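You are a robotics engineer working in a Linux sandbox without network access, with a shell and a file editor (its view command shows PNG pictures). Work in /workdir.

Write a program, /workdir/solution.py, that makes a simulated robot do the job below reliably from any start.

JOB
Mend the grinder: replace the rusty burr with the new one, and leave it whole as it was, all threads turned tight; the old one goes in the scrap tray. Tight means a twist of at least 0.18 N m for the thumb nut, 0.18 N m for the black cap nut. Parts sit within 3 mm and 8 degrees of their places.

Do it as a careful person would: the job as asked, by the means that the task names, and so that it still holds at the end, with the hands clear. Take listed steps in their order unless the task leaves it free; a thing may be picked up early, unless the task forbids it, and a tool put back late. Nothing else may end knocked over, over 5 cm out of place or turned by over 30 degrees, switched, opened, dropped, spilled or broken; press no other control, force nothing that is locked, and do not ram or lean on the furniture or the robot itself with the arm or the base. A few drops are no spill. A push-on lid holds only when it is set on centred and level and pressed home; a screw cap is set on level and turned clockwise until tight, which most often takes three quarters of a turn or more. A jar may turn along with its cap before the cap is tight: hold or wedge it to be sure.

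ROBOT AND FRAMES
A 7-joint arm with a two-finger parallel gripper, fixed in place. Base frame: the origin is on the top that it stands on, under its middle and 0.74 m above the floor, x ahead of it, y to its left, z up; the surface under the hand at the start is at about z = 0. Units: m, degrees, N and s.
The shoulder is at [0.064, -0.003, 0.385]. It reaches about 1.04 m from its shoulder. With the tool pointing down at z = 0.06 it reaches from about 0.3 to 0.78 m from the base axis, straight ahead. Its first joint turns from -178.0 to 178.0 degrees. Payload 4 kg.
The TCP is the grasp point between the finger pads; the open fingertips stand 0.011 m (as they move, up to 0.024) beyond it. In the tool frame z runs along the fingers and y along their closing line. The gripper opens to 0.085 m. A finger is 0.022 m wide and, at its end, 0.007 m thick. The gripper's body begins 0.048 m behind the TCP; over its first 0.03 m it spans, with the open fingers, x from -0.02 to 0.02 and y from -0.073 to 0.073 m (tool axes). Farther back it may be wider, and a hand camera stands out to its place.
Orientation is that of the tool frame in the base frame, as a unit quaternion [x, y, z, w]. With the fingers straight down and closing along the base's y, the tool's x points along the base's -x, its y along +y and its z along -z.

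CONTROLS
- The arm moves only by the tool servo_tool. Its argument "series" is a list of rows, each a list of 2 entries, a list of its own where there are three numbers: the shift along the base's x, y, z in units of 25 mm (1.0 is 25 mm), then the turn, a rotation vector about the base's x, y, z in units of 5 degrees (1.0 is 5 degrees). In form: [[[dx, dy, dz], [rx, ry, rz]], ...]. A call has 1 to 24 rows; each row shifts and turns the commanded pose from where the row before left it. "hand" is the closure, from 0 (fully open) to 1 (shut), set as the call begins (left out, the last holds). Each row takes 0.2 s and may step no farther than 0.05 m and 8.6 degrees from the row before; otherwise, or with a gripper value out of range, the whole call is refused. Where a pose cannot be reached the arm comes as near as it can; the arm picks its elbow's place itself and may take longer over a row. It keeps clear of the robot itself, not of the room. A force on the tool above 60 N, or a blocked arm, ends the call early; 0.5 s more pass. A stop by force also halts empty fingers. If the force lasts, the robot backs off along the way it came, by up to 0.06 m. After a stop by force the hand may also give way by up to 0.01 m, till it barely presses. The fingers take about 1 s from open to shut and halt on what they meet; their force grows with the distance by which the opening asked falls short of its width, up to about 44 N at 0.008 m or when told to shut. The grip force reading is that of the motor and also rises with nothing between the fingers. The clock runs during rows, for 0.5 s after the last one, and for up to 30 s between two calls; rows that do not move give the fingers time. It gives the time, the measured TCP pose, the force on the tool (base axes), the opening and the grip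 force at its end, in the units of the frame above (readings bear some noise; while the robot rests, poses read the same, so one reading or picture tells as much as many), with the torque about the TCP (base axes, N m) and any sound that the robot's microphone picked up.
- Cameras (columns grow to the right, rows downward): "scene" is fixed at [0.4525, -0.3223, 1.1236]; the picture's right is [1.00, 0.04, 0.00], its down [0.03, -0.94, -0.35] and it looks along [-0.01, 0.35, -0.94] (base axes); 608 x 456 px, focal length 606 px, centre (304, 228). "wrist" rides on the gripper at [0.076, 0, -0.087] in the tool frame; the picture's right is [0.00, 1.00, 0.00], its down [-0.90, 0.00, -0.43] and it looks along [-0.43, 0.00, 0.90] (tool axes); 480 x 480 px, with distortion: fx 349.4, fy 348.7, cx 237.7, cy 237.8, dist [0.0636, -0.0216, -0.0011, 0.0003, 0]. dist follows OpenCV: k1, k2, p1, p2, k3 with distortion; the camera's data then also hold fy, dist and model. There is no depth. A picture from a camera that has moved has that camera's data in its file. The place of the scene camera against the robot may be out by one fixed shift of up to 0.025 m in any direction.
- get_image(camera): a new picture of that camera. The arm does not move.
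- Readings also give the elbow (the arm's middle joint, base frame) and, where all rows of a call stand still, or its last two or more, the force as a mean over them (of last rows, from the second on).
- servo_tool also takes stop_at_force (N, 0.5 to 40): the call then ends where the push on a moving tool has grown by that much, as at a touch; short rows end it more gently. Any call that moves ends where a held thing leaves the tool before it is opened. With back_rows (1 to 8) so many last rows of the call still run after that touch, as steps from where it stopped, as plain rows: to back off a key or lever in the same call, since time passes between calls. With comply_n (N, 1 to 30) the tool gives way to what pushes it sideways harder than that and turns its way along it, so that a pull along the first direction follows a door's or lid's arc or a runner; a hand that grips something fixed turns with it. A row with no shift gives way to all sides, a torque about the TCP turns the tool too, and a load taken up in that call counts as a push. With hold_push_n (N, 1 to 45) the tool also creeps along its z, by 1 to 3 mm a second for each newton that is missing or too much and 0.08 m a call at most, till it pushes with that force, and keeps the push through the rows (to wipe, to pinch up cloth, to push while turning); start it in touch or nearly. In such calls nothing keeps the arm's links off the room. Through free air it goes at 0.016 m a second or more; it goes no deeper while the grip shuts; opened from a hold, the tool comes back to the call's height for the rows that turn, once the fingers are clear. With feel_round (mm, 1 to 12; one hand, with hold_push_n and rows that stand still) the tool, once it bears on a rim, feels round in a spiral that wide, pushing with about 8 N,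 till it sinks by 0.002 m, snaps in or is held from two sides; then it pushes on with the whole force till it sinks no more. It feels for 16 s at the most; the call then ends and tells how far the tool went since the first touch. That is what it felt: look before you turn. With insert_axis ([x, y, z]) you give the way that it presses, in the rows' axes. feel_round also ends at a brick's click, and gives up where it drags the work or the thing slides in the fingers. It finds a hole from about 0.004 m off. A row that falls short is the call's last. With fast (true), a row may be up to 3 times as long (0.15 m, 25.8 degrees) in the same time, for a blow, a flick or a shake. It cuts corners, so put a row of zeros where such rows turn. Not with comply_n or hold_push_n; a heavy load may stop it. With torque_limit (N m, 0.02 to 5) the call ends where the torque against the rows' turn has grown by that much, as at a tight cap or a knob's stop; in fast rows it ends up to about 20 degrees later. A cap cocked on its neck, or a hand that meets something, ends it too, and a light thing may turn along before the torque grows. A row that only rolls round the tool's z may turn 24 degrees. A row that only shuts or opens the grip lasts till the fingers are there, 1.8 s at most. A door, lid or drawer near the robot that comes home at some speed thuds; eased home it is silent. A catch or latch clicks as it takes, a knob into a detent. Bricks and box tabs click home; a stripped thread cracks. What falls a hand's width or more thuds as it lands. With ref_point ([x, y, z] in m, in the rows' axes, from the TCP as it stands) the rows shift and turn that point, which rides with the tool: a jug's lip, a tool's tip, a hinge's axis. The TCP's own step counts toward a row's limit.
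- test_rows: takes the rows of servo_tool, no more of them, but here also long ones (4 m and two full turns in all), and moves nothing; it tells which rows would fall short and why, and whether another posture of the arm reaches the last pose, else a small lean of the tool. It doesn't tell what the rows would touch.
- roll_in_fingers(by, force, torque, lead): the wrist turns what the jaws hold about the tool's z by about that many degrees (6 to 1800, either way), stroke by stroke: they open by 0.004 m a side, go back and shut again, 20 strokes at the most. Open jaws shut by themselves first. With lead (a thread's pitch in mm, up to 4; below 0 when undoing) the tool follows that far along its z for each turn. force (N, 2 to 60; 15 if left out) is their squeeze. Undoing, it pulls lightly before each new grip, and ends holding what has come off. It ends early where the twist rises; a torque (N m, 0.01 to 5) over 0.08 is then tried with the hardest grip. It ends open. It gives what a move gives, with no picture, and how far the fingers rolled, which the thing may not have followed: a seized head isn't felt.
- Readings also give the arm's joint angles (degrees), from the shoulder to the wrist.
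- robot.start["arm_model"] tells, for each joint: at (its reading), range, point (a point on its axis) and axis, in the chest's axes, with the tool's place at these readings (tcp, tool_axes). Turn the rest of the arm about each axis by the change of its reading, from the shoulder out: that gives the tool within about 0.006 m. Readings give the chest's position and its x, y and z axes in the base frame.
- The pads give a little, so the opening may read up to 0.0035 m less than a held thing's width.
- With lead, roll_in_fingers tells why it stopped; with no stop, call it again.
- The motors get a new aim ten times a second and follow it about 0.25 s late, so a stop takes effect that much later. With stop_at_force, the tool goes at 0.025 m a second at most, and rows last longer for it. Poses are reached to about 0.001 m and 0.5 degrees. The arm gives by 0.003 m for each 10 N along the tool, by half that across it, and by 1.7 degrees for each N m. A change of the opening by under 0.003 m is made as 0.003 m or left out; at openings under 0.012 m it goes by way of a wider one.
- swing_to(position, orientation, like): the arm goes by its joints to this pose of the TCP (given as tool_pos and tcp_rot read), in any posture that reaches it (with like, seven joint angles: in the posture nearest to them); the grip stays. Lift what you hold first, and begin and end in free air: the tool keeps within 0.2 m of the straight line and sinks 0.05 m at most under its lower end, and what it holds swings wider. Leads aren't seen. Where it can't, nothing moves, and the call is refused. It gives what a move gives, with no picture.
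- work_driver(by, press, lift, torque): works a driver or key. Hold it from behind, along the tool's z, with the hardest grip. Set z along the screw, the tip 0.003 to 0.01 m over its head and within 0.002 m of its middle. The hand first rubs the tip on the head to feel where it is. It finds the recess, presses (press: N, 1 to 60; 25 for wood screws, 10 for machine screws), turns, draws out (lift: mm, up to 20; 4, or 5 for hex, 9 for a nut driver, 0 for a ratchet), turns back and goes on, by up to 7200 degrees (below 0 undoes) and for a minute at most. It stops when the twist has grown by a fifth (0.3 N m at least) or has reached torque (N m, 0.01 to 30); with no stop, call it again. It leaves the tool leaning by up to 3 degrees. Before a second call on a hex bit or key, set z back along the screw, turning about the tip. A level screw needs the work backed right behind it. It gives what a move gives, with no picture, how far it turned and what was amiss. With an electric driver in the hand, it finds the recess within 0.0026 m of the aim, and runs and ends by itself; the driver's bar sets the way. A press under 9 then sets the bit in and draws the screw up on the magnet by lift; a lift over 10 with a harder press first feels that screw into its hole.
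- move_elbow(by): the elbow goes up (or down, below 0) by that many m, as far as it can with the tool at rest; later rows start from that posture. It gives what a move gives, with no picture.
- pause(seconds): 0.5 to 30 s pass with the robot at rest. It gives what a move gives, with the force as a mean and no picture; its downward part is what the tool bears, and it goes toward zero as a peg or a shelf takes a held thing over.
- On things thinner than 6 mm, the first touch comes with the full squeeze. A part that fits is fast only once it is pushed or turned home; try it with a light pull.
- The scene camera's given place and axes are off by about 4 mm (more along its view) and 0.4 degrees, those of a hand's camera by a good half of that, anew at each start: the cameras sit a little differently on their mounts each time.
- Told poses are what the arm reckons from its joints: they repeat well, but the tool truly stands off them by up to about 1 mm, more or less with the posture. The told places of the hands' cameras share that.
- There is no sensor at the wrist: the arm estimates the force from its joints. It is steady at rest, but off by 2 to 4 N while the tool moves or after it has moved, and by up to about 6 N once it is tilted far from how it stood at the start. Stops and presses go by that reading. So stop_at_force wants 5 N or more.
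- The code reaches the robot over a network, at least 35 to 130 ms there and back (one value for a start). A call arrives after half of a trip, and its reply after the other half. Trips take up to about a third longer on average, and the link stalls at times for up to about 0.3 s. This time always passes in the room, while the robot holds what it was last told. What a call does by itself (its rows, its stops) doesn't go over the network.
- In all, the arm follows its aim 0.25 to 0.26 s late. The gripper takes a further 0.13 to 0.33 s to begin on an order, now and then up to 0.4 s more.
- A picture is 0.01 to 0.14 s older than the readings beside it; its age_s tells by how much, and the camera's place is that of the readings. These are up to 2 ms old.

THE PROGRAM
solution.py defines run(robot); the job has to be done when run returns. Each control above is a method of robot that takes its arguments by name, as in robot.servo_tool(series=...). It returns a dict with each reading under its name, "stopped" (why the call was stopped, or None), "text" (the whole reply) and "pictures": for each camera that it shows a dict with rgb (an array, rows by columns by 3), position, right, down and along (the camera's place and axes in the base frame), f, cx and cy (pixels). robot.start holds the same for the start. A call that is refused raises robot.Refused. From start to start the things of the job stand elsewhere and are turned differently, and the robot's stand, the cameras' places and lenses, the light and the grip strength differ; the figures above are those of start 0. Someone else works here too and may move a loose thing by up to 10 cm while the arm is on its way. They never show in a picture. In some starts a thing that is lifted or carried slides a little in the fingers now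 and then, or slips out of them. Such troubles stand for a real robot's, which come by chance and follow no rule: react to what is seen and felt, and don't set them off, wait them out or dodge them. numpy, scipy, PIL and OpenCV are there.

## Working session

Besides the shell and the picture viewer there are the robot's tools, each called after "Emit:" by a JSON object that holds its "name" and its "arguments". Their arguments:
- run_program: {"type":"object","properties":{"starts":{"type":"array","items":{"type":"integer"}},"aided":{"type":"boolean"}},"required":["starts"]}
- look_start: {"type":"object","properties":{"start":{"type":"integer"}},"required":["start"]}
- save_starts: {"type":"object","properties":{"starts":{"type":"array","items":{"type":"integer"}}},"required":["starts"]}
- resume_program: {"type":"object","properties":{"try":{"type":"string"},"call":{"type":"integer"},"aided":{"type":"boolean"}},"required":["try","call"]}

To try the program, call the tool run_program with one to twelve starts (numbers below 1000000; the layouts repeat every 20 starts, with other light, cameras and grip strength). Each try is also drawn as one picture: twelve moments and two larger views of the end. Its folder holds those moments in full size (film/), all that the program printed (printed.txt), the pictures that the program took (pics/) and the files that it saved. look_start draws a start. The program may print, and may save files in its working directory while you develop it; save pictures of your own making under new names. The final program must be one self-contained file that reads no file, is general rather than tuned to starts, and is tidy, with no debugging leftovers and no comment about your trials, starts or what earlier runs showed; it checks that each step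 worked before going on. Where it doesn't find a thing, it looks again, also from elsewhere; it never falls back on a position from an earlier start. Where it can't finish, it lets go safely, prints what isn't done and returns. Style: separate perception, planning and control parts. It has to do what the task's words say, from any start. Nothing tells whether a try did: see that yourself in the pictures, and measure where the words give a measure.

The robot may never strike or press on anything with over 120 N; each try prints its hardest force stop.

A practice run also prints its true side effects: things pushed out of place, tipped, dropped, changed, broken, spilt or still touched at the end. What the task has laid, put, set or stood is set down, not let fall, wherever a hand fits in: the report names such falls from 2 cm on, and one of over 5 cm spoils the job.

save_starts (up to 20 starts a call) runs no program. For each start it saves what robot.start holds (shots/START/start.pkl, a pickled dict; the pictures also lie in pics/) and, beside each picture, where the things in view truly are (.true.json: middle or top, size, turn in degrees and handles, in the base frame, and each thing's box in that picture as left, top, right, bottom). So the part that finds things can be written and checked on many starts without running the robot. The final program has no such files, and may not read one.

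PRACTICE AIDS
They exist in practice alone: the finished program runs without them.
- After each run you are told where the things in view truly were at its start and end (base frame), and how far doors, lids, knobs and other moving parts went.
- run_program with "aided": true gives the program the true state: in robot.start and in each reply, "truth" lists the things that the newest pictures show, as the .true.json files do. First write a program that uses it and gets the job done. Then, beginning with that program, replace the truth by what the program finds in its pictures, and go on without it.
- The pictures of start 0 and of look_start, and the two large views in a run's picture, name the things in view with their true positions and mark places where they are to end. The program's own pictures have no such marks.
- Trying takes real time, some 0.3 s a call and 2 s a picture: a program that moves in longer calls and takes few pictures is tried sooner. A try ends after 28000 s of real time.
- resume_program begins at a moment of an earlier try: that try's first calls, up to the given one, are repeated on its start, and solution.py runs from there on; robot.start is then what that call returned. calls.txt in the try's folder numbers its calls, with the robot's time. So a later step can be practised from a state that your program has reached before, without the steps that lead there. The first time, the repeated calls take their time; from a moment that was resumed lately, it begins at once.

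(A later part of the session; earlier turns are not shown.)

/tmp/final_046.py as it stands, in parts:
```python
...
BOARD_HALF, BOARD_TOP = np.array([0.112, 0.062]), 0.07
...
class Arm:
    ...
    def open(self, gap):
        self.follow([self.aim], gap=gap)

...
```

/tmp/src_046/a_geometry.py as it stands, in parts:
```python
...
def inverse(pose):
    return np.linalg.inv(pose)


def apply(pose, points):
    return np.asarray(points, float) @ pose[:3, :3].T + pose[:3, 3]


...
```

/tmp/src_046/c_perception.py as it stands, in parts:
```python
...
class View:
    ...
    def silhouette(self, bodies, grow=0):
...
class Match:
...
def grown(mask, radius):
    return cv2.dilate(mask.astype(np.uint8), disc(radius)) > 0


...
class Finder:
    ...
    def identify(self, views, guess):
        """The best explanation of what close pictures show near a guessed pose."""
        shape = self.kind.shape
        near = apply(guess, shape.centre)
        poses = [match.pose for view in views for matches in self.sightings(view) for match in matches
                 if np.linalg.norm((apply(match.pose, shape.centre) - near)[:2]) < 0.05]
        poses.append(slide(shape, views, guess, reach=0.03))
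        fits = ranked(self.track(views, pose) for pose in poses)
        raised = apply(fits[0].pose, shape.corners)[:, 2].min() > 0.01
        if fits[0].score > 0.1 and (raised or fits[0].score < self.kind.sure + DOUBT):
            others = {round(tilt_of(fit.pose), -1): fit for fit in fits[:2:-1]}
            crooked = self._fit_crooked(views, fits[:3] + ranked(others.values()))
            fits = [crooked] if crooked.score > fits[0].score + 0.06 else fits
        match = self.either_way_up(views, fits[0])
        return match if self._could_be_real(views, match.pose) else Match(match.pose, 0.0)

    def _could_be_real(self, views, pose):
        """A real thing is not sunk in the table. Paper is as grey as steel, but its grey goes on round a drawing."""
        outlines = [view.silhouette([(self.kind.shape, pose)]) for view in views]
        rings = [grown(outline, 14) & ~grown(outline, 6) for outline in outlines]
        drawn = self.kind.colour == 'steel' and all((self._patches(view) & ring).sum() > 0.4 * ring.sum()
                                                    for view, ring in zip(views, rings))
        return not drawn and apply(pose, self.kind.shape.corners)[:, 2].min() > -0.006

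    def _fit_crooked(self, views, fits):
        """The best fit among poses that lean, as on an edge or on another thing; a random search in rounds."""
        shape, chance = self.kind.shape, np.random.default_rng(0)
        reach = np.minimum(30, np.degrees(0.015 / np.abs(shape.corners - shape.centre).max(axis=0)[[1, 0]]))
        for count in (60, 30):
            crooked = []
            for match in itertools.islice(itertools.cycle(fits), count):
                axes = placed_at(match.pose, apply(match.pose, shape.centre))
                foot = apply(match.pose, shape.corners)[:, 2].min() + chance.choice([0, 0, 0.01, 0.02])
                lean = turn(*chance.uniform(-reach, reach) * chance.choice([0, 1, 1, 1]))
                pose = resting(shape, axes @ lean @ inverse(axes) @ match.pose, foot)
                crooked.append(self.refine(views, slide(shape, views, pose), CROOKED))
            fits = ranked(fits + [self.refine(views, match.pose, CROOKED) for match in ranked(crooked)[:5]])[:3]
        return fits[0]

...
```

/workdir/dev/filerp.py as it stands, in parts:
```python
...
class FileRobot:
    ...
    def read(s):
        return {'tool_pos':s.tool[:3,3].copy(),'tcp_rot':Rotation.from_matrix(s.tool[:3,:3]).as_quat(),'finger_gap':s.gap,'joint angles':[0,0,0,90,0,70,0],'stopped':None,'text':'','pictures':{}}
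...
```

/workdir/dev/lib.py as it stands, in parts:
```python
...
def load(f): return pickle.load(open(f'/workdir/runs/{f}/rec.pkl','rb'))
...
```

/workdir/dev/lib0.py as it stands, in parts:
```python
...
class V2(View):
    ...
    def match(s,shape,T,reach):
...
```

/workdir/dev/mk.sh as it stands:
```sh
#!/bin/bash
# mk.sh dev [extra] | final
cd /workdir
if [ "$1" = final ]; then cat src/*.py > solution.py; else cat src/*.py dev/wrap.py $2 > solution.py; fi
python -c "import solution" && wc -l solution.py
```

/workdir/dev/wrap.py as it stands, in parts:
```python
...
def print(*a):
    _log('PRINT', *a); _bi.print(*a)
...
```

```bash
cd /workdir; grep -n "bulk" src/a_geometry.py; python - <<'E'
p='src/c_perception.py'; s=open(p).read()
old=s[s.index("    def _could_be_real(self, views, pose):"):s.index("    def _fit_crooked")]
new='''    def _sunk(self, pose):
        """Whether the pose reaches well into the table or into the grinder's body."""
        points = apply(inverse(self.grinder) @ pose, self.kind.shape.bulk)
        over_body = (np.abs(points[:, :2]) < BOARD_HALF - 0.013).all(axis=1)
        return (apply(pose, self.kind.shape.corners)[:, 2].min() < -0.006
                or bool((points[over_body, 2] < BOARD_TOP - 0.008).any()))

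    def _drawn(self, views, pose):
        """Paper is as grey as steel, but its grey goes on round a drawing."""
        outlines = [view.silhouette([(self.kind.shape, pose)]) for view in views]
        rings = [grown(outline, 14) & ~grown(outline, 6) for outline in outlines]
        return self.kind.colour == 'steel' and all((self._patches(view) & ring).sum() > 0.4 * ring.sum()
                                                   for view, ring in zip(views, rings))

'''
s=s.replace(old,new)
s=s.replace("        return match if self._could_be_real(views, match.pose) else Match(match.pose, 0.0)\n",
"        return Match(match.pose, 0.0) if self._sunk(match.pose) or self._drawn(views, match.pose) else match\n")
open(p,'w').write(s)
E
diff <(cat src/*.py) /tmp/final_046.py; python dev/filerp.py 046_start201 2>&1 | tail -9 | cut -c1-200
# accepted identifications in earlier logs whose centre lies over the grinder
python - <<'E'
import glob,re,numpy as np
n=0
for f in sorted(glob.glob('/workdir/runs/0[34]*/log.txt')):
    t=open(f).read(); m=re.search(r'= grinder \[([^\]]*)\] yaw (\S+)',t)
    if not m: continue
    g=np.array(eval(m[1])); a=np.radians(float(m[2])); R=np.array([[np.cos(a),np.sin(a)],[-np.sin(a),np.cos(a)]])
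    for l in t.split('\n'):
        k=re.search(r'identify (.*?) (\d\.\d\d) at \[([^\]]*)\]',l)
        if k:
            n+=1; c=np.array(eval(k[3])); q=R@(c-g)[:2]
            if abs(q[0])<135 and abs(q[1])<85 and float(k[2])>0.25: print(f.split('/')[-2],q.round(),l[12:].strip()[:130])
print(n)
E
```

```text
159:        self.bulk = np.vstack([self.points[::2] * [share, share, 1] for share in (1, 0.66, 0.33, 0.05)])
732c732
<         return Match(match.pose, 0.0) if self._sunk(match.pose) or self._drawn(views, match.pose) else match
---
>         return match if self._could_be_real(views, match.pose) else Match(match.pose, 0.0)
734,742c734,735
<     def _sunk(self, pose):
<         """Whether the pose reaches well into the table or into the grinder's body."""
<         points = apply(inverse(self.grinder) @ pose, self.kind.shape.bulk)
<         over_body = (np.abs(points[:, :2]) < BOARD_HALF - 0.013).all(axis=1)
<         return (apply(pose, self.kind.shape.corners)[:, 2].min() < -0.006
<                 or bool((points[over_body, 2] < BOARD_TOP - 0.008).any()))
< 
<     def _drawn(self, views, pose):
<         """Paper is as grey as steel, but its grey goes on round a drawing."""
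---
>     def _could_be_real(self, views, pose):
>         """A real thing is not sunk in the table. Paper is as grey as steel, but its grey goes on round a drawing."""
745,746c738,740
<         return self.kind.colour == 'steel' and all((self._patches(view) & ring).sum() > 0.4 * ring.sum()
<                                                    for view, ring in zip(views, rings))
---
>         drawn = self.kind.colour == 'steel' and all((self._patches(view) & ring).sum() > 0.4 * ring.sum()
>                                                     for view, ring in zip(views, rings))
>         return not drawn and apply(pose, self.kind.shape.corners)[:, 2].min() > -0.006
   0    0.0       . pic 027_wrist asked 0 mm off
   0    0.0       . pic 029_wrist asked 1 mm off
   0    0.0       ~ identify new burr 0.00 at [473.0,243.0,46.0] yaw -147 tilt 69.7 (5.0s)
   0    0.0     _INSPECT new burr
   0    0.0       . pic 034_wrist asked 206 mm off
   0    0.0 PRINT diverged
diverged
   0    0.0 PRINT new burr None
new burr None
031_start40 [16. 84.] ~ identify thumb nut 0.69 at [465.0,244.0,11.0] yaw 1 tilt 0.0 ERR [-0.6,0.4,0.0] dyaw 0.0 truetilt 0 (0.7s)
031_start40 [16. 84.] ~ identify thumb nut 0.67 at [465.0,244.0,11.0] yaw 0 tilt 0.0 ERR [-0.5,0.3,0.0] dyaw 0.0 truetilt 0 (0.6s)
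031_start40 [16. 84.] ~ identify thumb nut 0.69 at [465.0,244.0,11.0] yaw 2 tilt 0.0 ERR [-0.5,0.4,0.0] dyaw 0.0 truetilt 0 (0.7s)
031_start40 [17. 84.] ~ identify thumb nut 0.66 at [466.0,244.0,11.0] yaw -0 tilt 0.0 ERR [-0.4,0.3,0.1] dyaw 0.0 truetilt 0 (0.7s)
031_start40 [17. 84.] ~ identify thumb nut 0.69 at [466.0,244.0,11.0] yaw -1 tilt 0.0 ERR [-0.3,0.2,0.0] dyaw 0.0 truetilt 0 (0.7s)
031_start40 [17. 84.] ~ identify thumb nut 0.69 at [466.0,244.0,11.0] yaw -1 tilt 0.0 ERR [-0.4,0.3,0.0] dyaw 0.0 truetilt 0 (0.7s)
031_start42 [-1.  1.] ~ identify new burr 0.50 at [550.0,289.0,88.0] yaw 1 tilt 0.0 ERR [-0.5,0.3,-0.0] dyaw 0.7 truetilt 0 (12.1s)
031_start42 [85. -1.] ~ identify thumb nut 0.43 at [464.0,291.0,96.0] yaw -2 tilt 0.0 ERR [-0.7,1.2,3.0] dyaw 0.0 truetilt 0 (1.7s)
031_start43 [-0. -0.] ~ identify grinder hopper 0.66 at [550.0,341.0,100.0] yaw 90 tilt 0.2 ERR [0.1,0.5,0.1] dyaw 0.0 truetilt 0 (8.6s)
031_start43 [ 91. -27.] ~ identify rusty burr 0.51 at [459.0,368.0,88.0] yaw -9 tilt 0.0 ERR [-0.1,1.0,0.1] dyaw 0.2 truetilt 0 (4.5s)
031_start46 [-35. -14.] ~ identify grinder crank 0.51 at [515.0,46.0,139.0] yaw 15 tilt 0.0 ERR [-1.7,0.5,-11.0] dyaw -0.2 truetilt 0 (6.8s)
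031_start46 [-35. -13.] ~ identify grinder crank 0.49 at [515.0,47.0,139.0] yaw 15 tilt 0.0 ERR [-2.0,0.9,-10.8] dyaw -0.1 truetilt 0 (6.5s)
031_start46 [-35. -13.] ~ identify grinder crank 0.49 at [515.0,47.0,139.0] yaw 15 tilt 0.0 ERR [-2.1,1.0,-10.7] dyaw -0.2 truetilt 0 (6.7s)
031_start46 [-35. -13.] ~ identify grinder crank 0.49 at [515.0,47.0,139.0] yaw 15 tilt 0.0 ERR [-2.2,0.8,-10.6] dyaw -0.2 truetilt 0 (7.1s)
031_start46 [-35. -13.] ~ identify grinder crank 0.50 at [515.0,47.0,140.0] yaw 15 tilt 0.0 ERR [-1.9,1.0,-10.4] dyaw -0.3 truetilt 0 (7.1s)
031_start46 [-35. -13.] ~ identify grinder crank 0.49 at [515.0,47.0,140.0] yaw 15 tilt 0.0 ERR [-2.1,0.9,-10.3] dyaw -0.2 truetilt 0 (7.6s)
031_start46 [-35. -13.] ~ identify grinder crank 0.50 at [515.0,47.0,140.0] yaw 15 tilt 0.0 ERR [-1.9,0.8,-10.2] dyaw -0.2 truetilt 0 (6.5s)
031_start46 [0. 1.] ~ identify rusty burr 0.49 at [551.0,61.0,88.0] yaw 1 tilt 0.0 ERR [0.9,0.7,-0.0] dyaw 1.0 truetilt 0 (10.1s)
031_start49 [ 0. -0.] ~ identify rusty burr 0.53 at [501.0,290.0,88.0] yaw 87 tilt 0.0 ERR [0.7,0.1,-0.0] dyaw -2.6 truetilt 0 (18.8s)
031_start49 [ 0. -0.] ~ identify rusty burr 0.55 at [501.0,290.0,88.0] yaw 89 tilt 0.0 ERR [1.2,-0.1,-0.0] dyaw -1.0 truetilt 0 (18.5s)
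031_start55 [1. 0.] ~ identify rusty burr 0.44 at [240.0,-499.0,88.0] yaw 1 tilt 0.0 ERR [0.1,0.6,0.0] dyaw 3.2 truetilt 0 (22.0s)
031_start55 [ 69. -84.] ~ identify thumb nut 0.52 at [324.0,-431.0,13.0] yaw 65 tilt 90.0 ERR [0.3,0.3,0.3] dyaw 0.0 truetilt 90 (0.7s)
031_start57 [-16. -54.] ~ identify grinder hopper 0.66 at [534.0,7.0,100.0] yaw 81 tilt 0.3 ERR [0.3,0.6,-0.1] dyaw -0.0 truetilt 0 (3.6s)
031_start57 [-23. -54.] ~ identify black collar 0.40 at [527.0,7.0,77.0] yaw -4 tilt 0.0 ERR [-0.1,0.2,-0.0] dyaw 0.0 truetilt 0 (7.0s)
032_start40 [111.   3.] ~ identify thumb nut 0.76 at [560.0,162.0,81.0] yaw -7 tilt 0.0 ERR [-0.5,0.7,0.0] dyaw 0.0 truetilt 0 (4.8s)
032_start41 [-0.  1.] ~ identify grinder hopper 0.68 at [500.0,290.0,100.0] yaw 90 tilt 0.1 ERR [0.1,0.4,0.0] dyaw 0.5 truetilt 0 (17.1s)
032_start46 [-1.  0.] ~ identify rusty burr 0.47 at [550.0,61.0,88.0] yaw 1 tilt 0.0 ERR [0.4,0.6,-0.0] dyaw 1.7 truetilt 0 (13.6s)
032_start50 [-66.  10.] ~ identify thumb nut 0.73 at [384.0,171.0,87.0] yaw 1 tilt 0.0 ERR [0.5,1.2,-0.1] dyaw 0.0 truetilt 0 (4.9s)
032_start55 [ 1. -0.] ~ identify rusty burr 0.43 at [240.0,-499.0,88.0] yaw 3 tilt 0.0 ERR [-0.3,0.5,0.0] dyaw 4.2 truetilt 0 (24.1s)
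037_start151 [130.  13.] ~ identify new burr 0.34 at [420.0,277.0,30.0] yaw 5 tilt 117.7 ERR [-112.2,-158.8,11.6] dyaw 19.8 truetilt 0 (12.7s)
037_start151 [126.  11.] ~ identify new burr 0.33 at [424.0,279.0,32.0] yaw 5 tilt 102.0 ERR [-108.4,-156.9,13.6] dyaw 19.8 truetilt 0 (7.8s)
038_start161 [-74.  21.] ~ identify thumb nut 0.65 at [573.0,269.0,87.0] yaw -2 tilt 0.0 (5.9s)
039_start173 [-1. -1.] ~ identify rusty burr 0.53 at [340.0,-150.0,88.0] yaw -0 tilt 0.0 (7.1s)
042_start185 [85. -0.] ~ identify thumb nut 0.74 at [109.0,-585.0,93.0] yaw -2 tilt 0.6 (4.9s)
042_start193 [ 0. 47.] ~ identify grinder crank 0.69 at [294.0,-149.0,162.0] yaw 91 tilt 12.1 (12.1s)
314
```

```bash
cd /workdir; dev/mk.sh final; cp solution.py /tmp/final_047.py; cp -r src /tmp/src_047; python -m pyflakes solution.py 2>/dev/null | head; awk 'length>120' solution.py | wc -l
```

```text
1825 solution.py
0
```

Emit:
{"name": "run_program", "arguments": {"starts": [201,212,213,214,215,216,217,218,219,220,221,222]}}

```text
start 201: the program ran to its end; ended at 1166 s after 493 calls; force stops 0; side effects: none; picture: runs/047_start201/film.png
truly, at the start (base frame, m): new burr middle [0.395, 0.423, 0.018], turned -112.0 degrees; grinder hopper middle [0.5, 0.29, 0.1], turned -180.0 degrees; black collar middle [0.5, 0.29, 0.137], turned 180.0 degrees; grinder crank middle [0.5, 0.246, 0.168], turned -90.0 degrees; thumb nut middle [0.585, 0.29, 0.087], turned -180.0 degrees; thumb nut middle [0.415, 0.29, 0.087], turned -180.0 degrees; black cap nut middle [0.5, 0.29, 0.167], turned -180.0 degrees; rusty burr middle [0.5, 0.29, 0.088], turned -180.0 degrees; bmill scrap top [0.233, 0.404, 0.004], turned -108.0 degrees
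truly, at the end (base frame, m): new burr middle [0.499, 0.29, 0.088], turned -91.0 degrees; grinder hopper middle [0.501, 0.29, 0.1], turned 180.0 degrees; black collar middle [0.5, 0.291, 0.137], turned -144.0 degrees; grinder crank middle [0.5, 0.247, 0.168], turned -90.0 degrees; thumb nut middle [0.585, 0.29, 0.087], turned -50.0 degrees; thumb nut middle [0.415, 0.29, 0.087], turned 42.0 degrees; black cap nut middle [0.5, 0.29, 0.167], turned 26.0 degrees; rusty burr middle [0.234, 0.406, 0.022], turned -157.0 degrees; bmill scrap top [0.233, 0.404, 0.004], turned -108.0 degrees; scrap tray middle [0.233, 0.404, 0.015], turned -108.0 degrees; leaflet middle [0.764, 0.016, 0.133], turned 174.0 degrees
Trouble while trying to fit the new burr: it is not where it was expected.
Done: the burr is changed, the threads are tight and the old burr is in the tray.

start 212: the program ran to its end; ended at 1160 s after 483 calls; force stops 0; side effects: none; picture: runs/047_start212/film.png
truly, at the start (base frame, m): new burr middle [0.237, 0.31, 0.018], turned 13.0 degrees; grinder hopper middle [0.45, 0.34, 0.1], turned -180.0 degrees; black collar middle [0.45, 0.34, 0.137], turned 180.0 degrees; grinder crank middle [0.45, 0.296, 0.168], turned -90.0 degrees; thumb nut middle [0.535, 0.34, 0.087], turned -180.0 degrees; thumb nut middle [0.365, 0.34, 0.087], turned -180.0 degrees; black cap nut middle [0.45, 0.34, 0.167], turned -180.0 degrees; rusty burr middle [0.45, 0.34, 0.088], turned -180.0 degrees; bmill scrap top [0.136, 0.484, 0.004], turned 171.0 degrees; scrap tray middle [0.136, 0.484, 0.015], turned 171.0 degrees
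truly, at the end (base frame, m): new burr middle [0.45, 0.34, 0.088], turned 1.0 degrees; grinder hopper middle [0.449, 0.34, 0.1], turned 180.0 degrees; black collar middle [0.45, 0.341, 0.137], turned 179.0 degrees; grinder crank middle [0.45, 0.297, 0.168], turned -90.0 degrees; thumb nut middle [0.535, 0.34, 0.087], turned -26.0 degrees; thumb nut middle [0.365, 0.34, 0.087], turned 75.0 degrees; black cap nut middle [0.45, 0.34, 0.167], turned 26.0 degrees; rusty burr middle [0.137, 0.484, 0.022], turned -143.0 degrees; bmill scrap top [0.136, 0.484, 0.004], turned 171.0 degrees; leaflet middle [0.611, 0.018, 0.133], turned 179.0 degrees
Done: the burr is changed, the threads are tight and the old burr is in the tray.

start 213: the program ran to its end; ended at 1134 s after 488 calls; force stops 0; side effects: none; picture: runs/047_start213/film.png
truly, at the start (base frame, m): new burr middle [0.494, 0.004, 0.018], turned 77.0 degrees; grinder hopper middle [0.34, -0.15, 0.1], turned 90.0 degrees; black collar middle [0.34, -0.15, 0.137], turned 90.0 degrees; grinder crank middle [0.296, -0.15, 0.168], turned 180.0 degrees; thumb nut middle [0.34, -0.235, 0.087], turned 90.0 degrees; thumb nut middle [0.34, -0.065, 0.087], turned 90.0 degrees; black cap nut middle [0.34, -0.15, 0.167], turned 90.0 degrees; rusty burr middle [0.34, -0.15, 0.088], turned 90.0 degrees; bmill scrap top [0.34, 0.2, 0.004], turned 90.0 degrees
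truly, at the end (base frame, m): grinder hopper middle [0.34, -0.151, 0.1], turned 90.0 degrees; grinder crank middle [0.103, -0.16, 0.014], turned 33.0 degrees; thumb nut middle [0.34, -0.065, 0.087], turned -86.0 degrees; black cap nut middle [0.46, -0.159, 0.011], turned -176.0 degrees; rusty burr middle [0.34, 0.199, 0.022], turned -161.0 degrees; bmill scrap top [0.34, 0.2, 0.004], turned 90.0 degrees; leaflet middle [0.128, -0.436, 0.133], turned 103.0 degrees
Trouble while trying to take off the crank: it slipped out of the fingers.
Trouble while trying to fit the crank: it has moved.
Trouble while trying to fit the crank: it is not where it was expected.
Trouble while trying to fit the crank: the hand met something on its way down.
Trouble while trying to fit the crank: the hand met something on its way down.
Trouble while trying to fit the crank: the hand met something on its way down.
Trouble while trying to fit the crank: the hand met something on its way down.
Trouble while trying to fit the crank: the hand met something on its way down.
Trouble while trying to fit the crank: the hand met something on its way down.
Stopped: could not fit the crank. Not done: fit the crank; fit the cap nut; straighten the crank; check the grinder and draw the hand clear.

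start 214: the program ran to its end; ended at 1119 s after 485 calls; force stops 0; side effects: none; picture: runs/047_start214/film.png
truly, at the start (base frame, m): new burr middle [0.72, 0.129, 0.018], turned 4.0 degrees; grinder hopper middle [0.55, 0.06, 0.1], turned 0.0 degrees; black collar middle [0.55, 0.06, 0.137], turned 0.0 degrees; grinder crank middle [0.55, 0.104, 0.168], turned 90.0 degrees; thumb nut middle [0.465, 0.06, 0.087], turned 0.0 degrees; thumb nut middle [0.635, 0.06, 0.087], turned 0.0 degrees; black cap nut middle [0.55, 0.06, 0.167], turned 0.0 degrees; rusty burr middle [0.55, 0.06, 0.088], turned 0.0 degrees; bmill scrap top [0.716, -0.069, 0.004], turned -173.0 degrees; leaflet middle [0.29, 0.29, 0.133], turned -8.0 degrees
truly, at the end (base frame, m): new burr middle [0.55, 0.06, 0.088], turned -1.0 degrees; grinder hopper middle [0.55, 0.06, 0.1], turned 0.0 degrees; black collar middle [0.55, 0.059, 0.137], turned -9.0 degrees; grinder crank middle [0.55, 0.103, 0.168], turned 89.0 degrees; thumb nut middle [0.465, 0.06, 0.087], turned 176.0 degrees; thumb nut middle [0.635, 0.06, 0.087], turned -178.0 degrees; black cap nut middle [0.55, 0.06, 0.167], turned -169.0 degrees; rusty burr middle [0.716, -0.069, 0.022], turned -7.0 degrees; bmill scrap top [0.716, -0.069, 0.004], turned -173.0 degrees; scrap tray middle [0.716, -0.069, 0.015], turned -173.0 degrees; leaflet middle [0.29, 0.29, 0.133], turned -8.0 degrees
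Done: the burr is changed, the threads are tight and the old burr is in the tray.

start 215: the program ran to its end; ended at 1177 s after 488 calls; force stops 0; side effects: none; picture: runs/047_start215/film.png
truly, at the start (base frame, m): new burr middle [0.309, -0.274, 0.018], turned 93.0 degrees; grinder hopper middle [0.24, -0.5, 0.1], turned 90.0 degrees; black collar middle [0.24, -0.5, 0.137], turned 90.0 degrees; grinder crank middle [0.196, -0.5, 0.168], turned 180.0 degrees; thumb nut middle [0.24, -0.585, 0.087], turned 90.0 degrees; thumb nut middle [0.24, -0.415, 0.087], turned 90.0 degrees; black cap nut middle [0.24, -0.5, 0.167], turned 90.0 degrees; rusty burr middle [0.24, -0.5, 0.088], turned 90.0 degrees; bmill scrap top [0.24, -0.15, 0.004], turned 90.0 degrees
truly, at the end (base frame, m): new burr middle [0.24, -0.501, 0.088], turned 89.0 degrees; grinder hopper middle [0.239, -0.5, 0.1], turned 90.0 degrees; black collar middle [0.241, -0.5, 0.137], turned 94.0 degrees; grinder crank middle [0.196, -0.5, 0.168], turned 180.0 degrees; thumb nut middle [0.24, -0.585, 0.087], turned -71.0 degrees; thumb nut middle [0.24, -0.415, 0.087], turned -77.0 degrees; black cap nut middle [0.24, -0.5, 0.167], turned -61.0 degrees; rusty burr middle [0.259, -0.166, 0.022], turned 126.0 degrees; bmill scrap top [0.24, -0.15, 0.004], turned 90.0 degrees; leaflet middle [-0.012, -0.739, 0.133], turned 82.0 degrees
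Done: the burr is changed, the threads are tight and the old burr is in the tray.

start 216: the program ran to its end; ended at 1161 s after 464 calls; force stops 0; side effects: none; picture: runs/047_start216/film.png
truly, at the start (base frame, m): new burr middle [0.354, 0.385, 0.018], turned 102.0 degrees; grinder hopper middle [0.55, 0.34, 0.1], turned -180.0 degrees; black collar middle [0.55, 0.34, 0.137], turned 180.0 degrees; grinder crank middle [0.55, 0.296, 0.168], turned -90.0 degrees; thumb nut middle [0.635, 0.34, 0.087], turned -180.0 degrees; thumb nut middle [0.465, 0.34, 0.087], turned -180.0 degrees; black cap nut middle [0.55, 0.34, 0.167], turned -180.0 degrees; rusty burr middle [0.55, 0.34, 0.088], turned -180.0 degrees; bmill scrap top [0.2, 0.34, 0.004], turned 180.0 degrees; scrap tray middle [0.2, 0.34, 0.015], turned 180.0 degrees
truly, at the end (base frame, m): new burr middle [0.55, 0.34, 0.088], turned 90.0 degrees; grinder hopper middle [0.55, 0.34, 0.1], turned 180.0 degrees; black collar middle [0.55, 0.341, 0.137], turned 177.0 degrees; grinder crank middle [0.55, 0.297, 0.168], turned -91.0 degrees; thumb nut middle [0.635, 0.34, 0.087], turned -13.0 degrees; thumb nut middle [0.465, 0.34, 0.087], turned 24.0 degrees; black cap nut middle [0.55, 0.34, 0.167], turned 47.0 degrees; rusty burr middle [0.2, 0.341, 0.022], turned -142.0 degrees; bmill scrap top [0.2, 0.34, 0.004], turned -180.0 degrees; leaflet middle [0.841, 0.142, 0.133], turned 179.0 degrees
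Done: the burr is changed, the threads are tight and the old burr is in the tray.

start 217: the program ran to its end; ended at 1173 s after 508 calls; force stops 0; side effects: none; picture: runs/047_start217/film.png
truly, at the start (base frame, m): new burr middle [0.634, -0.127, 0.018], turned 138.0 degrees; grinder hopper middle [0.55, 0.06, 0.1], turned 0.0 degrees; black collar middle [0.55, 0.06, 0.137], turned 0.0 degrees; grinder crank middle [0.55, 0.104, 0.168], turned 90.0 degrees; thumb nut middle [0.465, 0.06, 0.087], turned 0.0 degrees; thumb nut middle [0.635, 0.06, 0.087], turned 0.0 degrees; black cap nut middle [0.55, 0.06, 0.167], turned 0.0 degrees; rusty burr middle [0.55, 0.06, 0.088], turned 0.0 degrees; bmill scrap top [0.754, 0.07, 0.004], turned -162.0 degrees
truly, at the end (base frame, m): new burr middle [0.55, 0.059, 0.088], turned 180.0 degrees; grinder hopper middle [0.55, 0.06, 0.1], turned 0.0 degrees; black collar middle [0.55, 0.059, 0.137], turned 25.0 degrees; grinder crank middle [0.55, 0.103, 0.168], turned 90.0 degrees; thumb nut middle [0.465, 0.06, 0.087], turned -176.0 degrees; thumb nut middle [0.635, 0.06, 0.087], turned 154.0 degrees; black cap nut middle [0.55, 0.06, 0.167], turned 156.0 degrees; rusty burr middle [0.754, 0.07, 0.022], turned 3.0 degrees; bmill scrap top [0.754, 0.07, 0.004], turned -162.0 degrees; scrap tray middle [0.754, 0.07, 0.015], turned -162.0 degrees; leaflet middle [0.293, 0.284, 0.133], turned -11.0 degrees
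Trouble while trying to fit the new burr: it has slid in the fingers.
Done: the burr is changed, the threads are tight and the old burr is in the tray.

start 218: the program ran to its end; ended at 1160 s after 474 calls; force stops 0; side effects: none; picture: runs/047_start218/film.png
truly, at the start (base frame, m): new burr middle [0.313, 0.462, 0.018], turned 81.0 degrees; grinder hopper middle [0.55, 0.34, 0.1], turned -180.0 degrees; black collar middle [0.55, 0.34, 0.137], turned 180.0 degrees; grinder crank middle [0.55, 0.296, 0.168], turned -90.0 degrees; thumb nut middle [0.635, 0.34, 0.087], turned -180.0 degrees; thumb nut middle [0.465, 0.34, 0.087], turned -180.0 degrees; black cap nut middle [0.55, 0.34, 0.167], turned -180.0 degrees; rusty burr middle [0.55, 0.34, 0.088], turned -180.0 degrees; bmill scrap top [0.2, 0.34, 0.004], turned 180.0 degrees; scrap tray middle [0.2, 0.34, 0.015], turned 180.0 degrees
truly, at the end (base frame, m): new burr middle [0.55, 0.34, 0.088], turned 89.0 degrees; grinder hopper middle [0.551, 0.34, 0.1], turned -180.0 degrees; black collar middle [0.55, 0.341, 0.137], turned 153.0 degrees; grinder crank middle [0.55, 0.297, 0.168], turned -91.0 degrees; thumb nut middle [0.635, 0.34, 0.087], turned -14.0 degrees; thumb nut middle [0.465, 0.34, 0.087], turned 27.0 degrees; black cap nut middle [0.55, 0.34, 0.167], turned 39.0 degrees; rusty burr middle [0.2, 0.34, 0.022], turned -141.0 degrees; bmill scrap top [0.2, 0.34, 0.004], turned -180.0 degrees; leaflet middle [0.833, 0.104, 0.133], turned 167.0 degrees
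Done: the burr is changed, the threads are tight and the old burr is in the tray.

start 219: the program ran to its end; ended at 1142 s after 476 calls; force stops 0; side effects: none; picture: runs/047_start219/film.png
truly, at the start (base frame, m): new burr middle [0.572, 0.447, 0.018], turned -23.0 degrees; grinder hopper middle [0.55, 0.29, 0.1], turned -180.0 degrees; black collar middle [0.55, 0.29, 0.137], turned 180.0 degrees; grinder crank middle [0.55, 0.246, 0.168], turned -90.0 degrees; thumb nut middle [0.635, 0.29, 0.087], turned -180.0 degrees; thumb nut middle [0.465, 0.29, 0.087], turned -180.0 degrees; black cap nut middle [0.55, 0.29, 0.167], turned -180.0 degrees; rusty burr middle [0.55, 0.29, 0.088], turned -180.0 degrees; bmill scrap top [0.433, 0.436, 0.004], turned 105.0 degrees; scrap tray middle [0.433, 0.436, 0.015], turned 105.0 degrees
truly, at the end (base frame, m): new burr middle [0.551, 0.291, 0.088], turned -1.0 degrees; grinder hopper middle [0.551, 0.29, 0.1], turned -180.0 degrees; black collar middle [0.55, 0.291, 0.137], turned 166.0 degrees; grinder crank middle [0.55, 0.247, 0.168], turned -90.0 degrees; thumb nut middle [0.635, 0.29, 0.087], turned 2.0 degrees; thumb nut middle [0.465, 0.29, 0.087], turned 56.0 degrees; black cap nut middle [0.55, 0.29, 0.167], turned -3.0 degrees; rusty burr middle [0.433, 0.435, 0.022], turned -175.0 degrees; bmill scrap top [0.433, 0.436, 0.004], turned 105.0 degrees; scrap tray middle [0.433, 0.436, 0.015], turned 105.0 degrees; leaflet middle [0.647, -0.013, 0.133], turned -180.0 degrees
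Done: the burr is changed, the threads are tight and the old burr is in the tray.

start 220: the program ran to its end; ended at 1102 s after 483 calls; force stops 0; side effects: none; picture: runs/047_start220/film.png
truly, at the start (base frame, m): new burr middle [0.732, 0.013, 0.018], turned -91.0 degrees; grinder hopper middle [0.45, 0.16, 0.1], turned 0.0 degrees; black collar middle [0.45, 0.16, 0.137], turned 0.0 degrees; grinder crank middle [0.45, 0.204, 0.168], turned 90.0 degrees; thumb nut middle [0.365, 0.16, 0.087], turned 0.0 degrees; thumb nut middle [0.535, 0.16, 0.087], turned 0.0 degrees; black cap nut middle [0.45, 0.16, 0.167], turned 0.0 degrees; rusty burr middle [0.45, 0.16, 0.088], turned 0.0 degrees; bmill scrap top [0.8, 0.16, 0.004], turned 0.0 degrees; leaflet middle [0.151, 0.381, 0.133], turned -10.0 degrees
truly, at the end (base frame, m): new burr middle [0.451, 0.16, 0.088], turned -90.0 degrees; grinder hopper middle [0.45, 0.159, 0.1], turned 0.0 degrees; black collar middle [0.45, 0.159, 0.137], turned -9.0 degrees; grinder crank middle [0.45, 0.203, 0.168], turned 89.0 degrees; thumb nut middle [0.365, 0.16, 0.087], turned 141.0 degrees; thumb nut middle [0.535, 0.16, 0.087], turned -168.0 degrees; black cap nut middle [0.45, 0.16, 0.167], turned 171.0 degrees; rusty burr middle [0.8, 0.159, 0.022], turned -20.0 degrees; bmill scrap top [0.8, 0.16, 0.004], turned 0.0 degrees; leaflet middle [0.151, 0.381, 0.133], turned -10.0 degrees
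Done: the burr is changed, the threads are tight and the old burr is in the tray.

start 221: the program ran to its end; ended at 1163 s after 485 calls; force stops 0; side effects: none; picture: runs/047_start221/film.png
truly, at the start (base frame, m): new burr middle [0.395, 0.423, 0.018], turned -112.0 degrees; grinder hopper middle [0.5, 0.29, 0.1], turned -180.0 degrees; black collar middle [0.5, 0.29, 0.137], turned 180.0 degrees; grinder crank middle [0.5, 0.246, 0.168], turned -90.0 degrees; thumb nut middle [0.585, 0.29, 0.087], turned -180.0 degrees; thumb nut middle [0.415, 0.29, 0.087], turned -180.0 degrees; black cap nut middle [0.5, 0.29, 0.167], turned -180.0 degrees; rusty burr middle [0.5, 0.29, 0.088], turned -180.0 degrees; bmill scrap top [0.233, 0.404, 0.004], turned -108.0 degrees
truly, at the end (base frame, m): new burr middle [0.5, 0.29, 0.088], turned -90.0 degrees; grinder hopper middle [0.5, 0.29, 0.1], turned -180.0 degrees; black collar middle [0.501, 0.29, 0.137], turned -136.0 degrees; grinder crank middle [0.5, 0.247, 0.168], turned -90.0 degrees; thumb nut middle [0.585, 0.29, 0.087], turned -14.0 degrees; thumb nut middle [0.415, 0.29, 0.087], turned -20.0 degrees; black cap nut middle [0.5, 0.29, 0.167], turned 14.0 degrees; rusty burr middle [0.234, 0.405, 0.022], turned -142.0 degrees; bmill scrap top [0.233, 0.404, 0.004], turned -108.0 degrees; scrap tray middle [0.233, 0.404, 0.015], turned -108.0 degrees
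Trouble while trying to fit the right thumb nut: it is not where it was expected.
Done: the burr is changed, the threads are tight and the old burr is in the tray.

start 222: the program ran to its end; ended at 1184 s after 469 calls; force stops 0; side effects: none; picture: runs/047_start222/film.png
truly, at the start (base frame, m): new burr middle [0.555, 0.428, 0.018], turned 127.0 degrees; grinder hopper middle [0.55, 0.29, 0.1], turned -180.0 degrees; black collar middle [0.55, 0.29, 0.137], turned 180.0 degrees; grinder crank middle [0.55, 0.246, 0.168], turned -90.0 degrees; thumb nut middle [0.635, 0.29, 0.087], turned -180.0 degrees; thumb nut middle [0.465, 0.29, 0.087], turned -180.0 degrees; black cap nut middle [0.55, 0.29, 0.167], turned -180.0 degrees; rusty burr middle [0.55, 0.29, 0.088], turned -180.0 degrees; bmill scrap top [0.304, 0.336, 0.004], turned 4.0 degrees; leaflet middle [0.753, 0.037, 0.133], turned -172.0 degrees
truly, at the end (base frame, m): new burr middle [0.55, 0.291, 0.088], turned 90.0 degrees; grinder hopper middle [0.55, 0.291, 0.1], turned -180.0 degrees; black collar middle [0.55, 0.291, 0.137], turned -149.0 degrees; grinder crank middle [0.55, 0.247, 0.168], turned -90.0 degrees; thumb nut middle [0.635, 0.29, 0.087], turned 81.0 degrees; thumb nut middle [0.465, 0.29, 0.087], turned 58.0 degrees; black cap nut middle [0.55, 0.29, 0.167], turned 20.0 degrees; rusty burr middle [0.304, 0.336, 0.022], turned -156.0 degrees; bmill scrap top [0.304, 0.336, 0.004], turned 4.0 degrees; leaflet middle [0.753, 0.037, 0.133], turned -172.0 degrees; scrap tray middle [0.304, 0.336, 0.015], turned 4.0 degrees
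Done: the burr is changed, the threads are tight and the old burr is in the tray.
```

View /workdir/runs/047_start213/film.png

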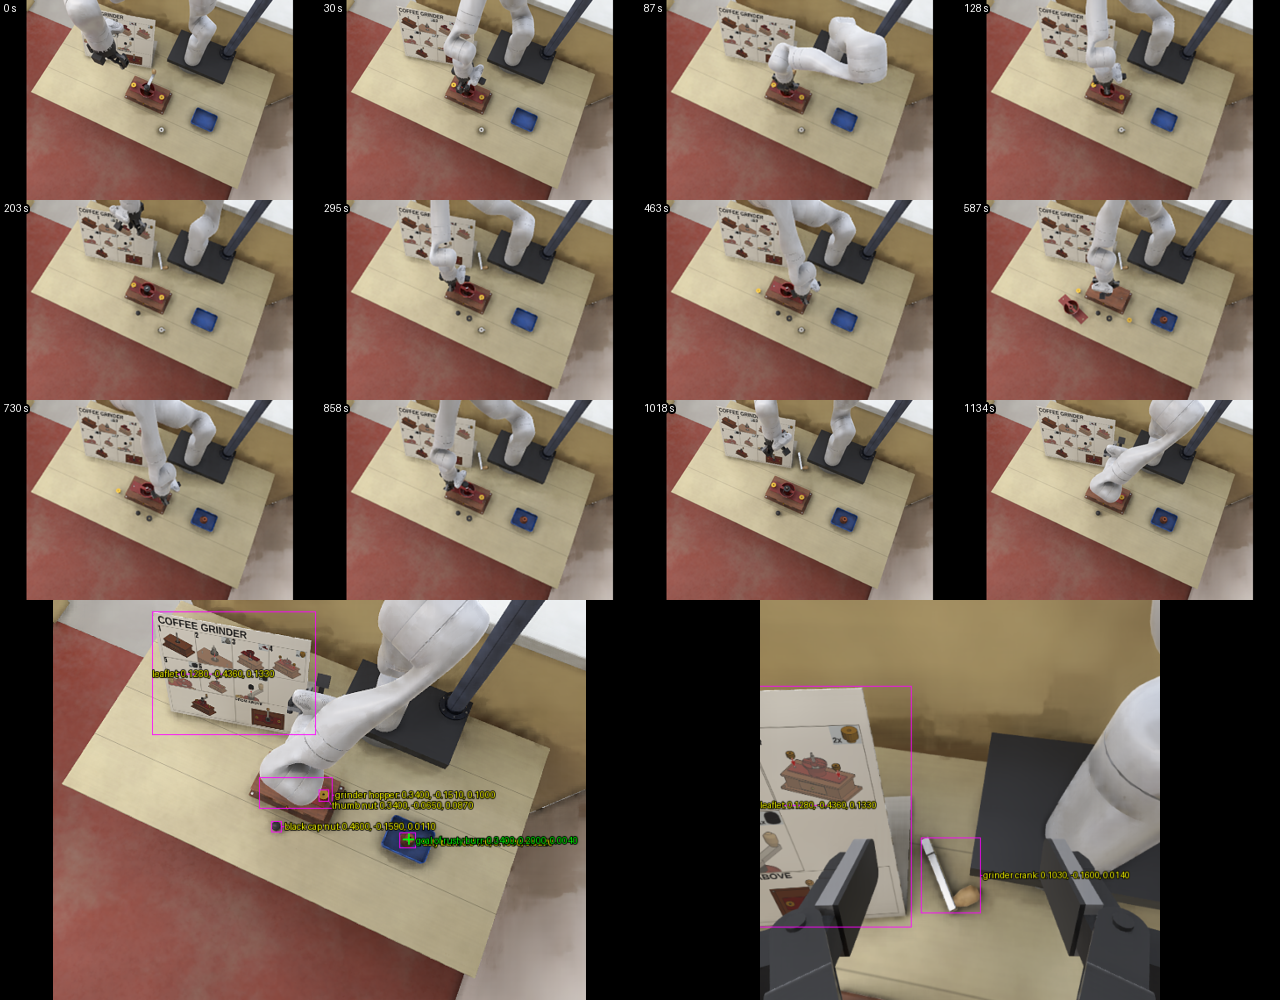

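```bash
cd /workdir; cmp solution.py /tmp/final_047.py && echo same; ls runs/047_start213/pics | grep png | paste -sd' '; sed -n 385,490p runs/047_start213/calls.txt | cut -c1-200 | paste -sd';'
```

```text
same
000_scene.png 000_wrist.png 002_scene.png 006_wrist.png 010_wrist.png 014_wrist.png 018_wrist.png 019_scene.png 022_wrist.png 024_wrist.png 027_wrist.png 029_wrist.png 032_wrist.png 034_wrist.png 038_wrist.png 043_wrist.png 074_scene.png 078_wrist.png 085_wrist.png 088_wrist.png 093_wrist.png 095_scene.png 101_wrist.png 104_wrist.png 106_wrist.png 109_wrist.png 112_wrist.png 116_wrist.png 120_wrist.png 122_scene.png 126_wrist.png 133_wrist.png 137_wrist.png 141_wrist.png 165_scene.png 169_wrist.png 175_wrist.png 180_wrist.png 184_wrist.png 206_scene.png 210_wrist.png 216_wrist.png 220_wrist.png 224_wrist.png 227_scene.png 231_wrist.png 237_wrist.png 241_wrist.png 248_wrist.png 252_wrist.png 255_wrist.png 262_wrist.png 264_wrist.png 267_wrist.png 272_wrist.png 277_wrist.png 279_wrist.png 281_wrist.png 283_wrist.png 290_wrist.png 294_wrist.png 298_wrist.png 303_wrist.png 305_wrist.png 312_wrist.png 316_wrist.png 321_wrist.png 326_wrist.png 328_wrist.png 330_wrist.png 362_wrist.png 366_wrist.png 370_wrist.png 375_wrist.png 377_wrist.png 379_wrist.png 411_wrist.png 415_wrist.png 419_wrist.png 424_wrist.png 426_wrist.png 428_wrist.png 430_wrist.png 434_wrist.png 440_wrist.png 444_wrist.png 451_wrist.png 453_wrist.png 455_wrist.png 457_wrist.png 459_wrist.png 462_wrist.png 465_wrist.png 469_wrist.png 474_wrist.png 477_wrist.png 479_wrist.png 482_wrist.png 484_wrist.png 486_wrist.png 487_scene.png 489_wrist.png 491_wrist.png 494_wrist.png 496_wrist.png
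385 894.2 s servo_tool;386 896.0 s servo_tool;387 896.1 s get_image;388 896.5 s test_rows;389 902.2 s servo_tool;390 903.9 s servo_tool;391 908.2 s servo_tool;392 908.3 s get_image;393 908.7 s test_rows;394 909.7 s servo_tool;395 912.1 s servo_tool;396 912.2 s get_image;397 913.3 s servo_tool;398 915.7 s servo_tool;399 916.5 s servo_tool;400 919.1 s pause;401 921.0 s servo_tool;402 924.3 s servo_tool;403 924.5 s get_image;404 927.8 s servo_tool;405 927.9 s get_image;406 931.8 s servo_tool;407 932.0 s get_image;408 940.8 s servo_tool;409 940.9 s get_image;410 944.8 s servo_tool;411 945.0 s get_image;412 954.6 s servo_tool;413 954.7 s get_image;414 960.2 s servo_tool;415 963.3 s servo_tool;416 963.4 s get_image;417 973.0 s test_rows;418 976.5 s servo_tool;419 984.7 s servo_tool;420 984.8 s get_image;421 985.7 s servo_tool;422 988.4 s pause;423 991.2 s servo_tool;424 993.4 s servo_tool;425 993.6 s get_image;426 995.8 s servo_tool;427 997.9 s servo_tool;428 998.0 s get_image;429 1001.9 s servo_tool;430 1002.0 s get_image;431 1009.2 s servo_tool;432 1009.3 s get_image;433 1013.5 s servo_tool;434 1013.6 s get_image;435 1017.7 s servo_tool;436 1017.8 s get_image;437 1018.0 s get_image;438 1026.5 s servo_tool;439 1026.6 s get_image;440 1030.5 s servo_tool;441 1030.7 s get_image;442 1036.8 s servo_tool;443 1038.4 s servo_tool;444 1038.5 s get_image;445 1042.4 s servo_tool;446 1042.6 s get_image;447 1047.5 s test_rows;448 1047.7 s test_rows;449 1056.0 s servo_tool;450 1059.1 s servo_tool;451 1061.9 s servo_tool;452 1062.8 s servo_tool;453 1065.4 s pause;454 1065.6 s test_rows;455 1065.8 s test_rows;456 1067.2 s servo_tool;457 1071.2 s servo_tool;458 1074.0 s servo_tool;459 1074.9 s servo_tool;460 1077.5 s pause;461 1077.7 s test_rows;462 1077.9 s test_rows;463 1079.3 s servo_tool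;464 1083.3 s servo_tool;465 1086.2 s servo_tool;466 1087.0 s servo_tool;467 1089.7 s pause;468 1089.9 s test_rows;469 1090.0 s test_rows;470 1091.5 s servo_tool;471 1095.5 s servo_tool;472 1098.3 s servo_tool;473 1099.2 s servo_tool;474 1101.8 s pause;475 1102.0 s test_rows;476 1102.2 s test_rows;477 1103.6 s servo_tool;478 1107.7 s servo_tool;479 1110.6 s servo_tool;480 1111.4 s servo_tool;481 1114.1 s pause;482 1114.3 s test_rows;483 1114.4 s test_rows;484 1115.9 s servo_tool;485 1119.9 s servo_tool;486 1122.7 s servo_tool;487 1123.6 s servo_tool;488 1133.5 s servo_tool
```

```bash
cd /workdir; python - <<'E'
from PIL import Image, ImageDraw
import glob, json
fs=[f for f in sorted(glob.glob('runs/047_start213/pics/*.png')) if int(f.split('/')[-1][:3])>=440 or 88<=int(f.split('/')[-1][:3])<=104]
print(len(fs))
W=Image.new('RGB',(6*330,4*330))
for i,f in enumerate(fs[:24]):
    im=Image.open(f); im.thumbnail((330,330))
    j=json.load(open(f[:-3]+'json'))
    ImageDraw.Draw(im).text((3,3),f.split('/')[-1][:5]+' '+str([round(x,3) for x in j['position']])+str([round(x,2) for x in j['along']]),fill='cyan')
    W.paste(im,((i%6)*330,(i//6)*330))
W.save('/tmp/m213.png')
E
cat dev/resume.py; cat dev/show.sh dev/last.sh
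```

```text
26


# ---- resume harness: the survey is replayed from a recording, the parts' poses come from its truth ----
class _Replay:
    class Refused(Exception): pass
    def __init__(s, rec): s.rec, s.i = rec, 0; s.start = s.un(rec[0][2])
    @staticmethod
    def un(r):
        r = dict(r); r['pictures'] = {k: dict(p, rgb=cv2.imdecode(p['rgb'], 1)) for k, p in r['pictures'].items()}; return r
    def __getattr__(s, name):
        def call(**k):
            s.i += 1
            while s.rec[s.i][0] != name or s.rec[s.i][1].get('camera') != k.get('camera'): s.i += 1
            if isinstance(s.rec[s.i][2], str): raise s.Refused(s.rec[s.i][2])
            return s.un(s.rec[s.i][2])
        return call
def _real_run(robot):
    run, call, step, lost, count = min(_CASES, key=lambda c: np.linalg.norm(np.subtract(_pickle.load(open(f'/workdir/runs/{c[0]}/calls.pkl', 'rb'))[c[1]][2]['tool_pos'], robot.start['tool_pos'])))
    rec = _pickle.load(open(f'/workdir/runs/{run}/calls.pkl', 'rb'))
    job = Repair(_Replay(rec)); shop = job.shop
    global _LOG
    keep, _LOG = _LOG, None
    shop.survey(); _LOG = keep
    import re
    names = {'thumb nut': None, 'black cap nut': 0, 'grinder crank': 1, 'black collar': 2, 'grinder hopper': 5, 'rusty burr': 6}
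    things = {t.name: t for t in shop.parts + [shop.new_burr]}; current = None
    for l in open(f'/workdir/runs/{run}/log.txt'):
        if not l.split() or not l.split()[0].isdigit() or int(l.split()[0]) > call: continue
        m = re.search(r'(?:TAKE_OFF|FIT|SCRAP) (.*)$', l)
        if m: current = things[m[1]]
        m = re.search(r'~ (?:track|follow) ([a-z ]+) [\d.]+ at (\S+) yaw (\S+) tilt', l)
        if m and current and _NAMES[current.kind] == m[1]:
            pose = turn(z=float(m[3]) + (90 if current.kind is HOPPER and run < '015' else 0))
            shop.note(current, shift(*np.array(eval(m[2])) / 1e3 - apply(pose, current.kind.shape.centre)) @ pose); current.tight = 'FIT' in step.upper()
    if lost: things[lost].pose = None
    shop.robot = shop.arm.robot = robot; shop.arm.reading = robot.start; shop.arm.aim = shop.arm.measured()
    k = [n for n, _ in job.steps].index(step); job.steps = job.steps[k:k + count]
    shop.recover()
    job.run()
#!/bin/bash
# show.sh run from to
awk -v a=$2 -v b=$3 '$1>=a && $1<=b' /workdir/runs/$1/log.txt | grep -v "\. pic" | sed 's/  */ /g; s/\.0\([],]\)/\1/g; s/stop_at_force/saf/; s/ (0.0s)//; s/stopped in //' | sed "${F:-s/ F\[[^]]*\] Tz[^ ]*//}" | cut -d' ' -f2,4- | cut -c1-${W:-150}
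#!/bin/bash
d=$(ls -d /workdir/runs/* | tail -1); echo $d; cat $(find $d -name log.txt)
```

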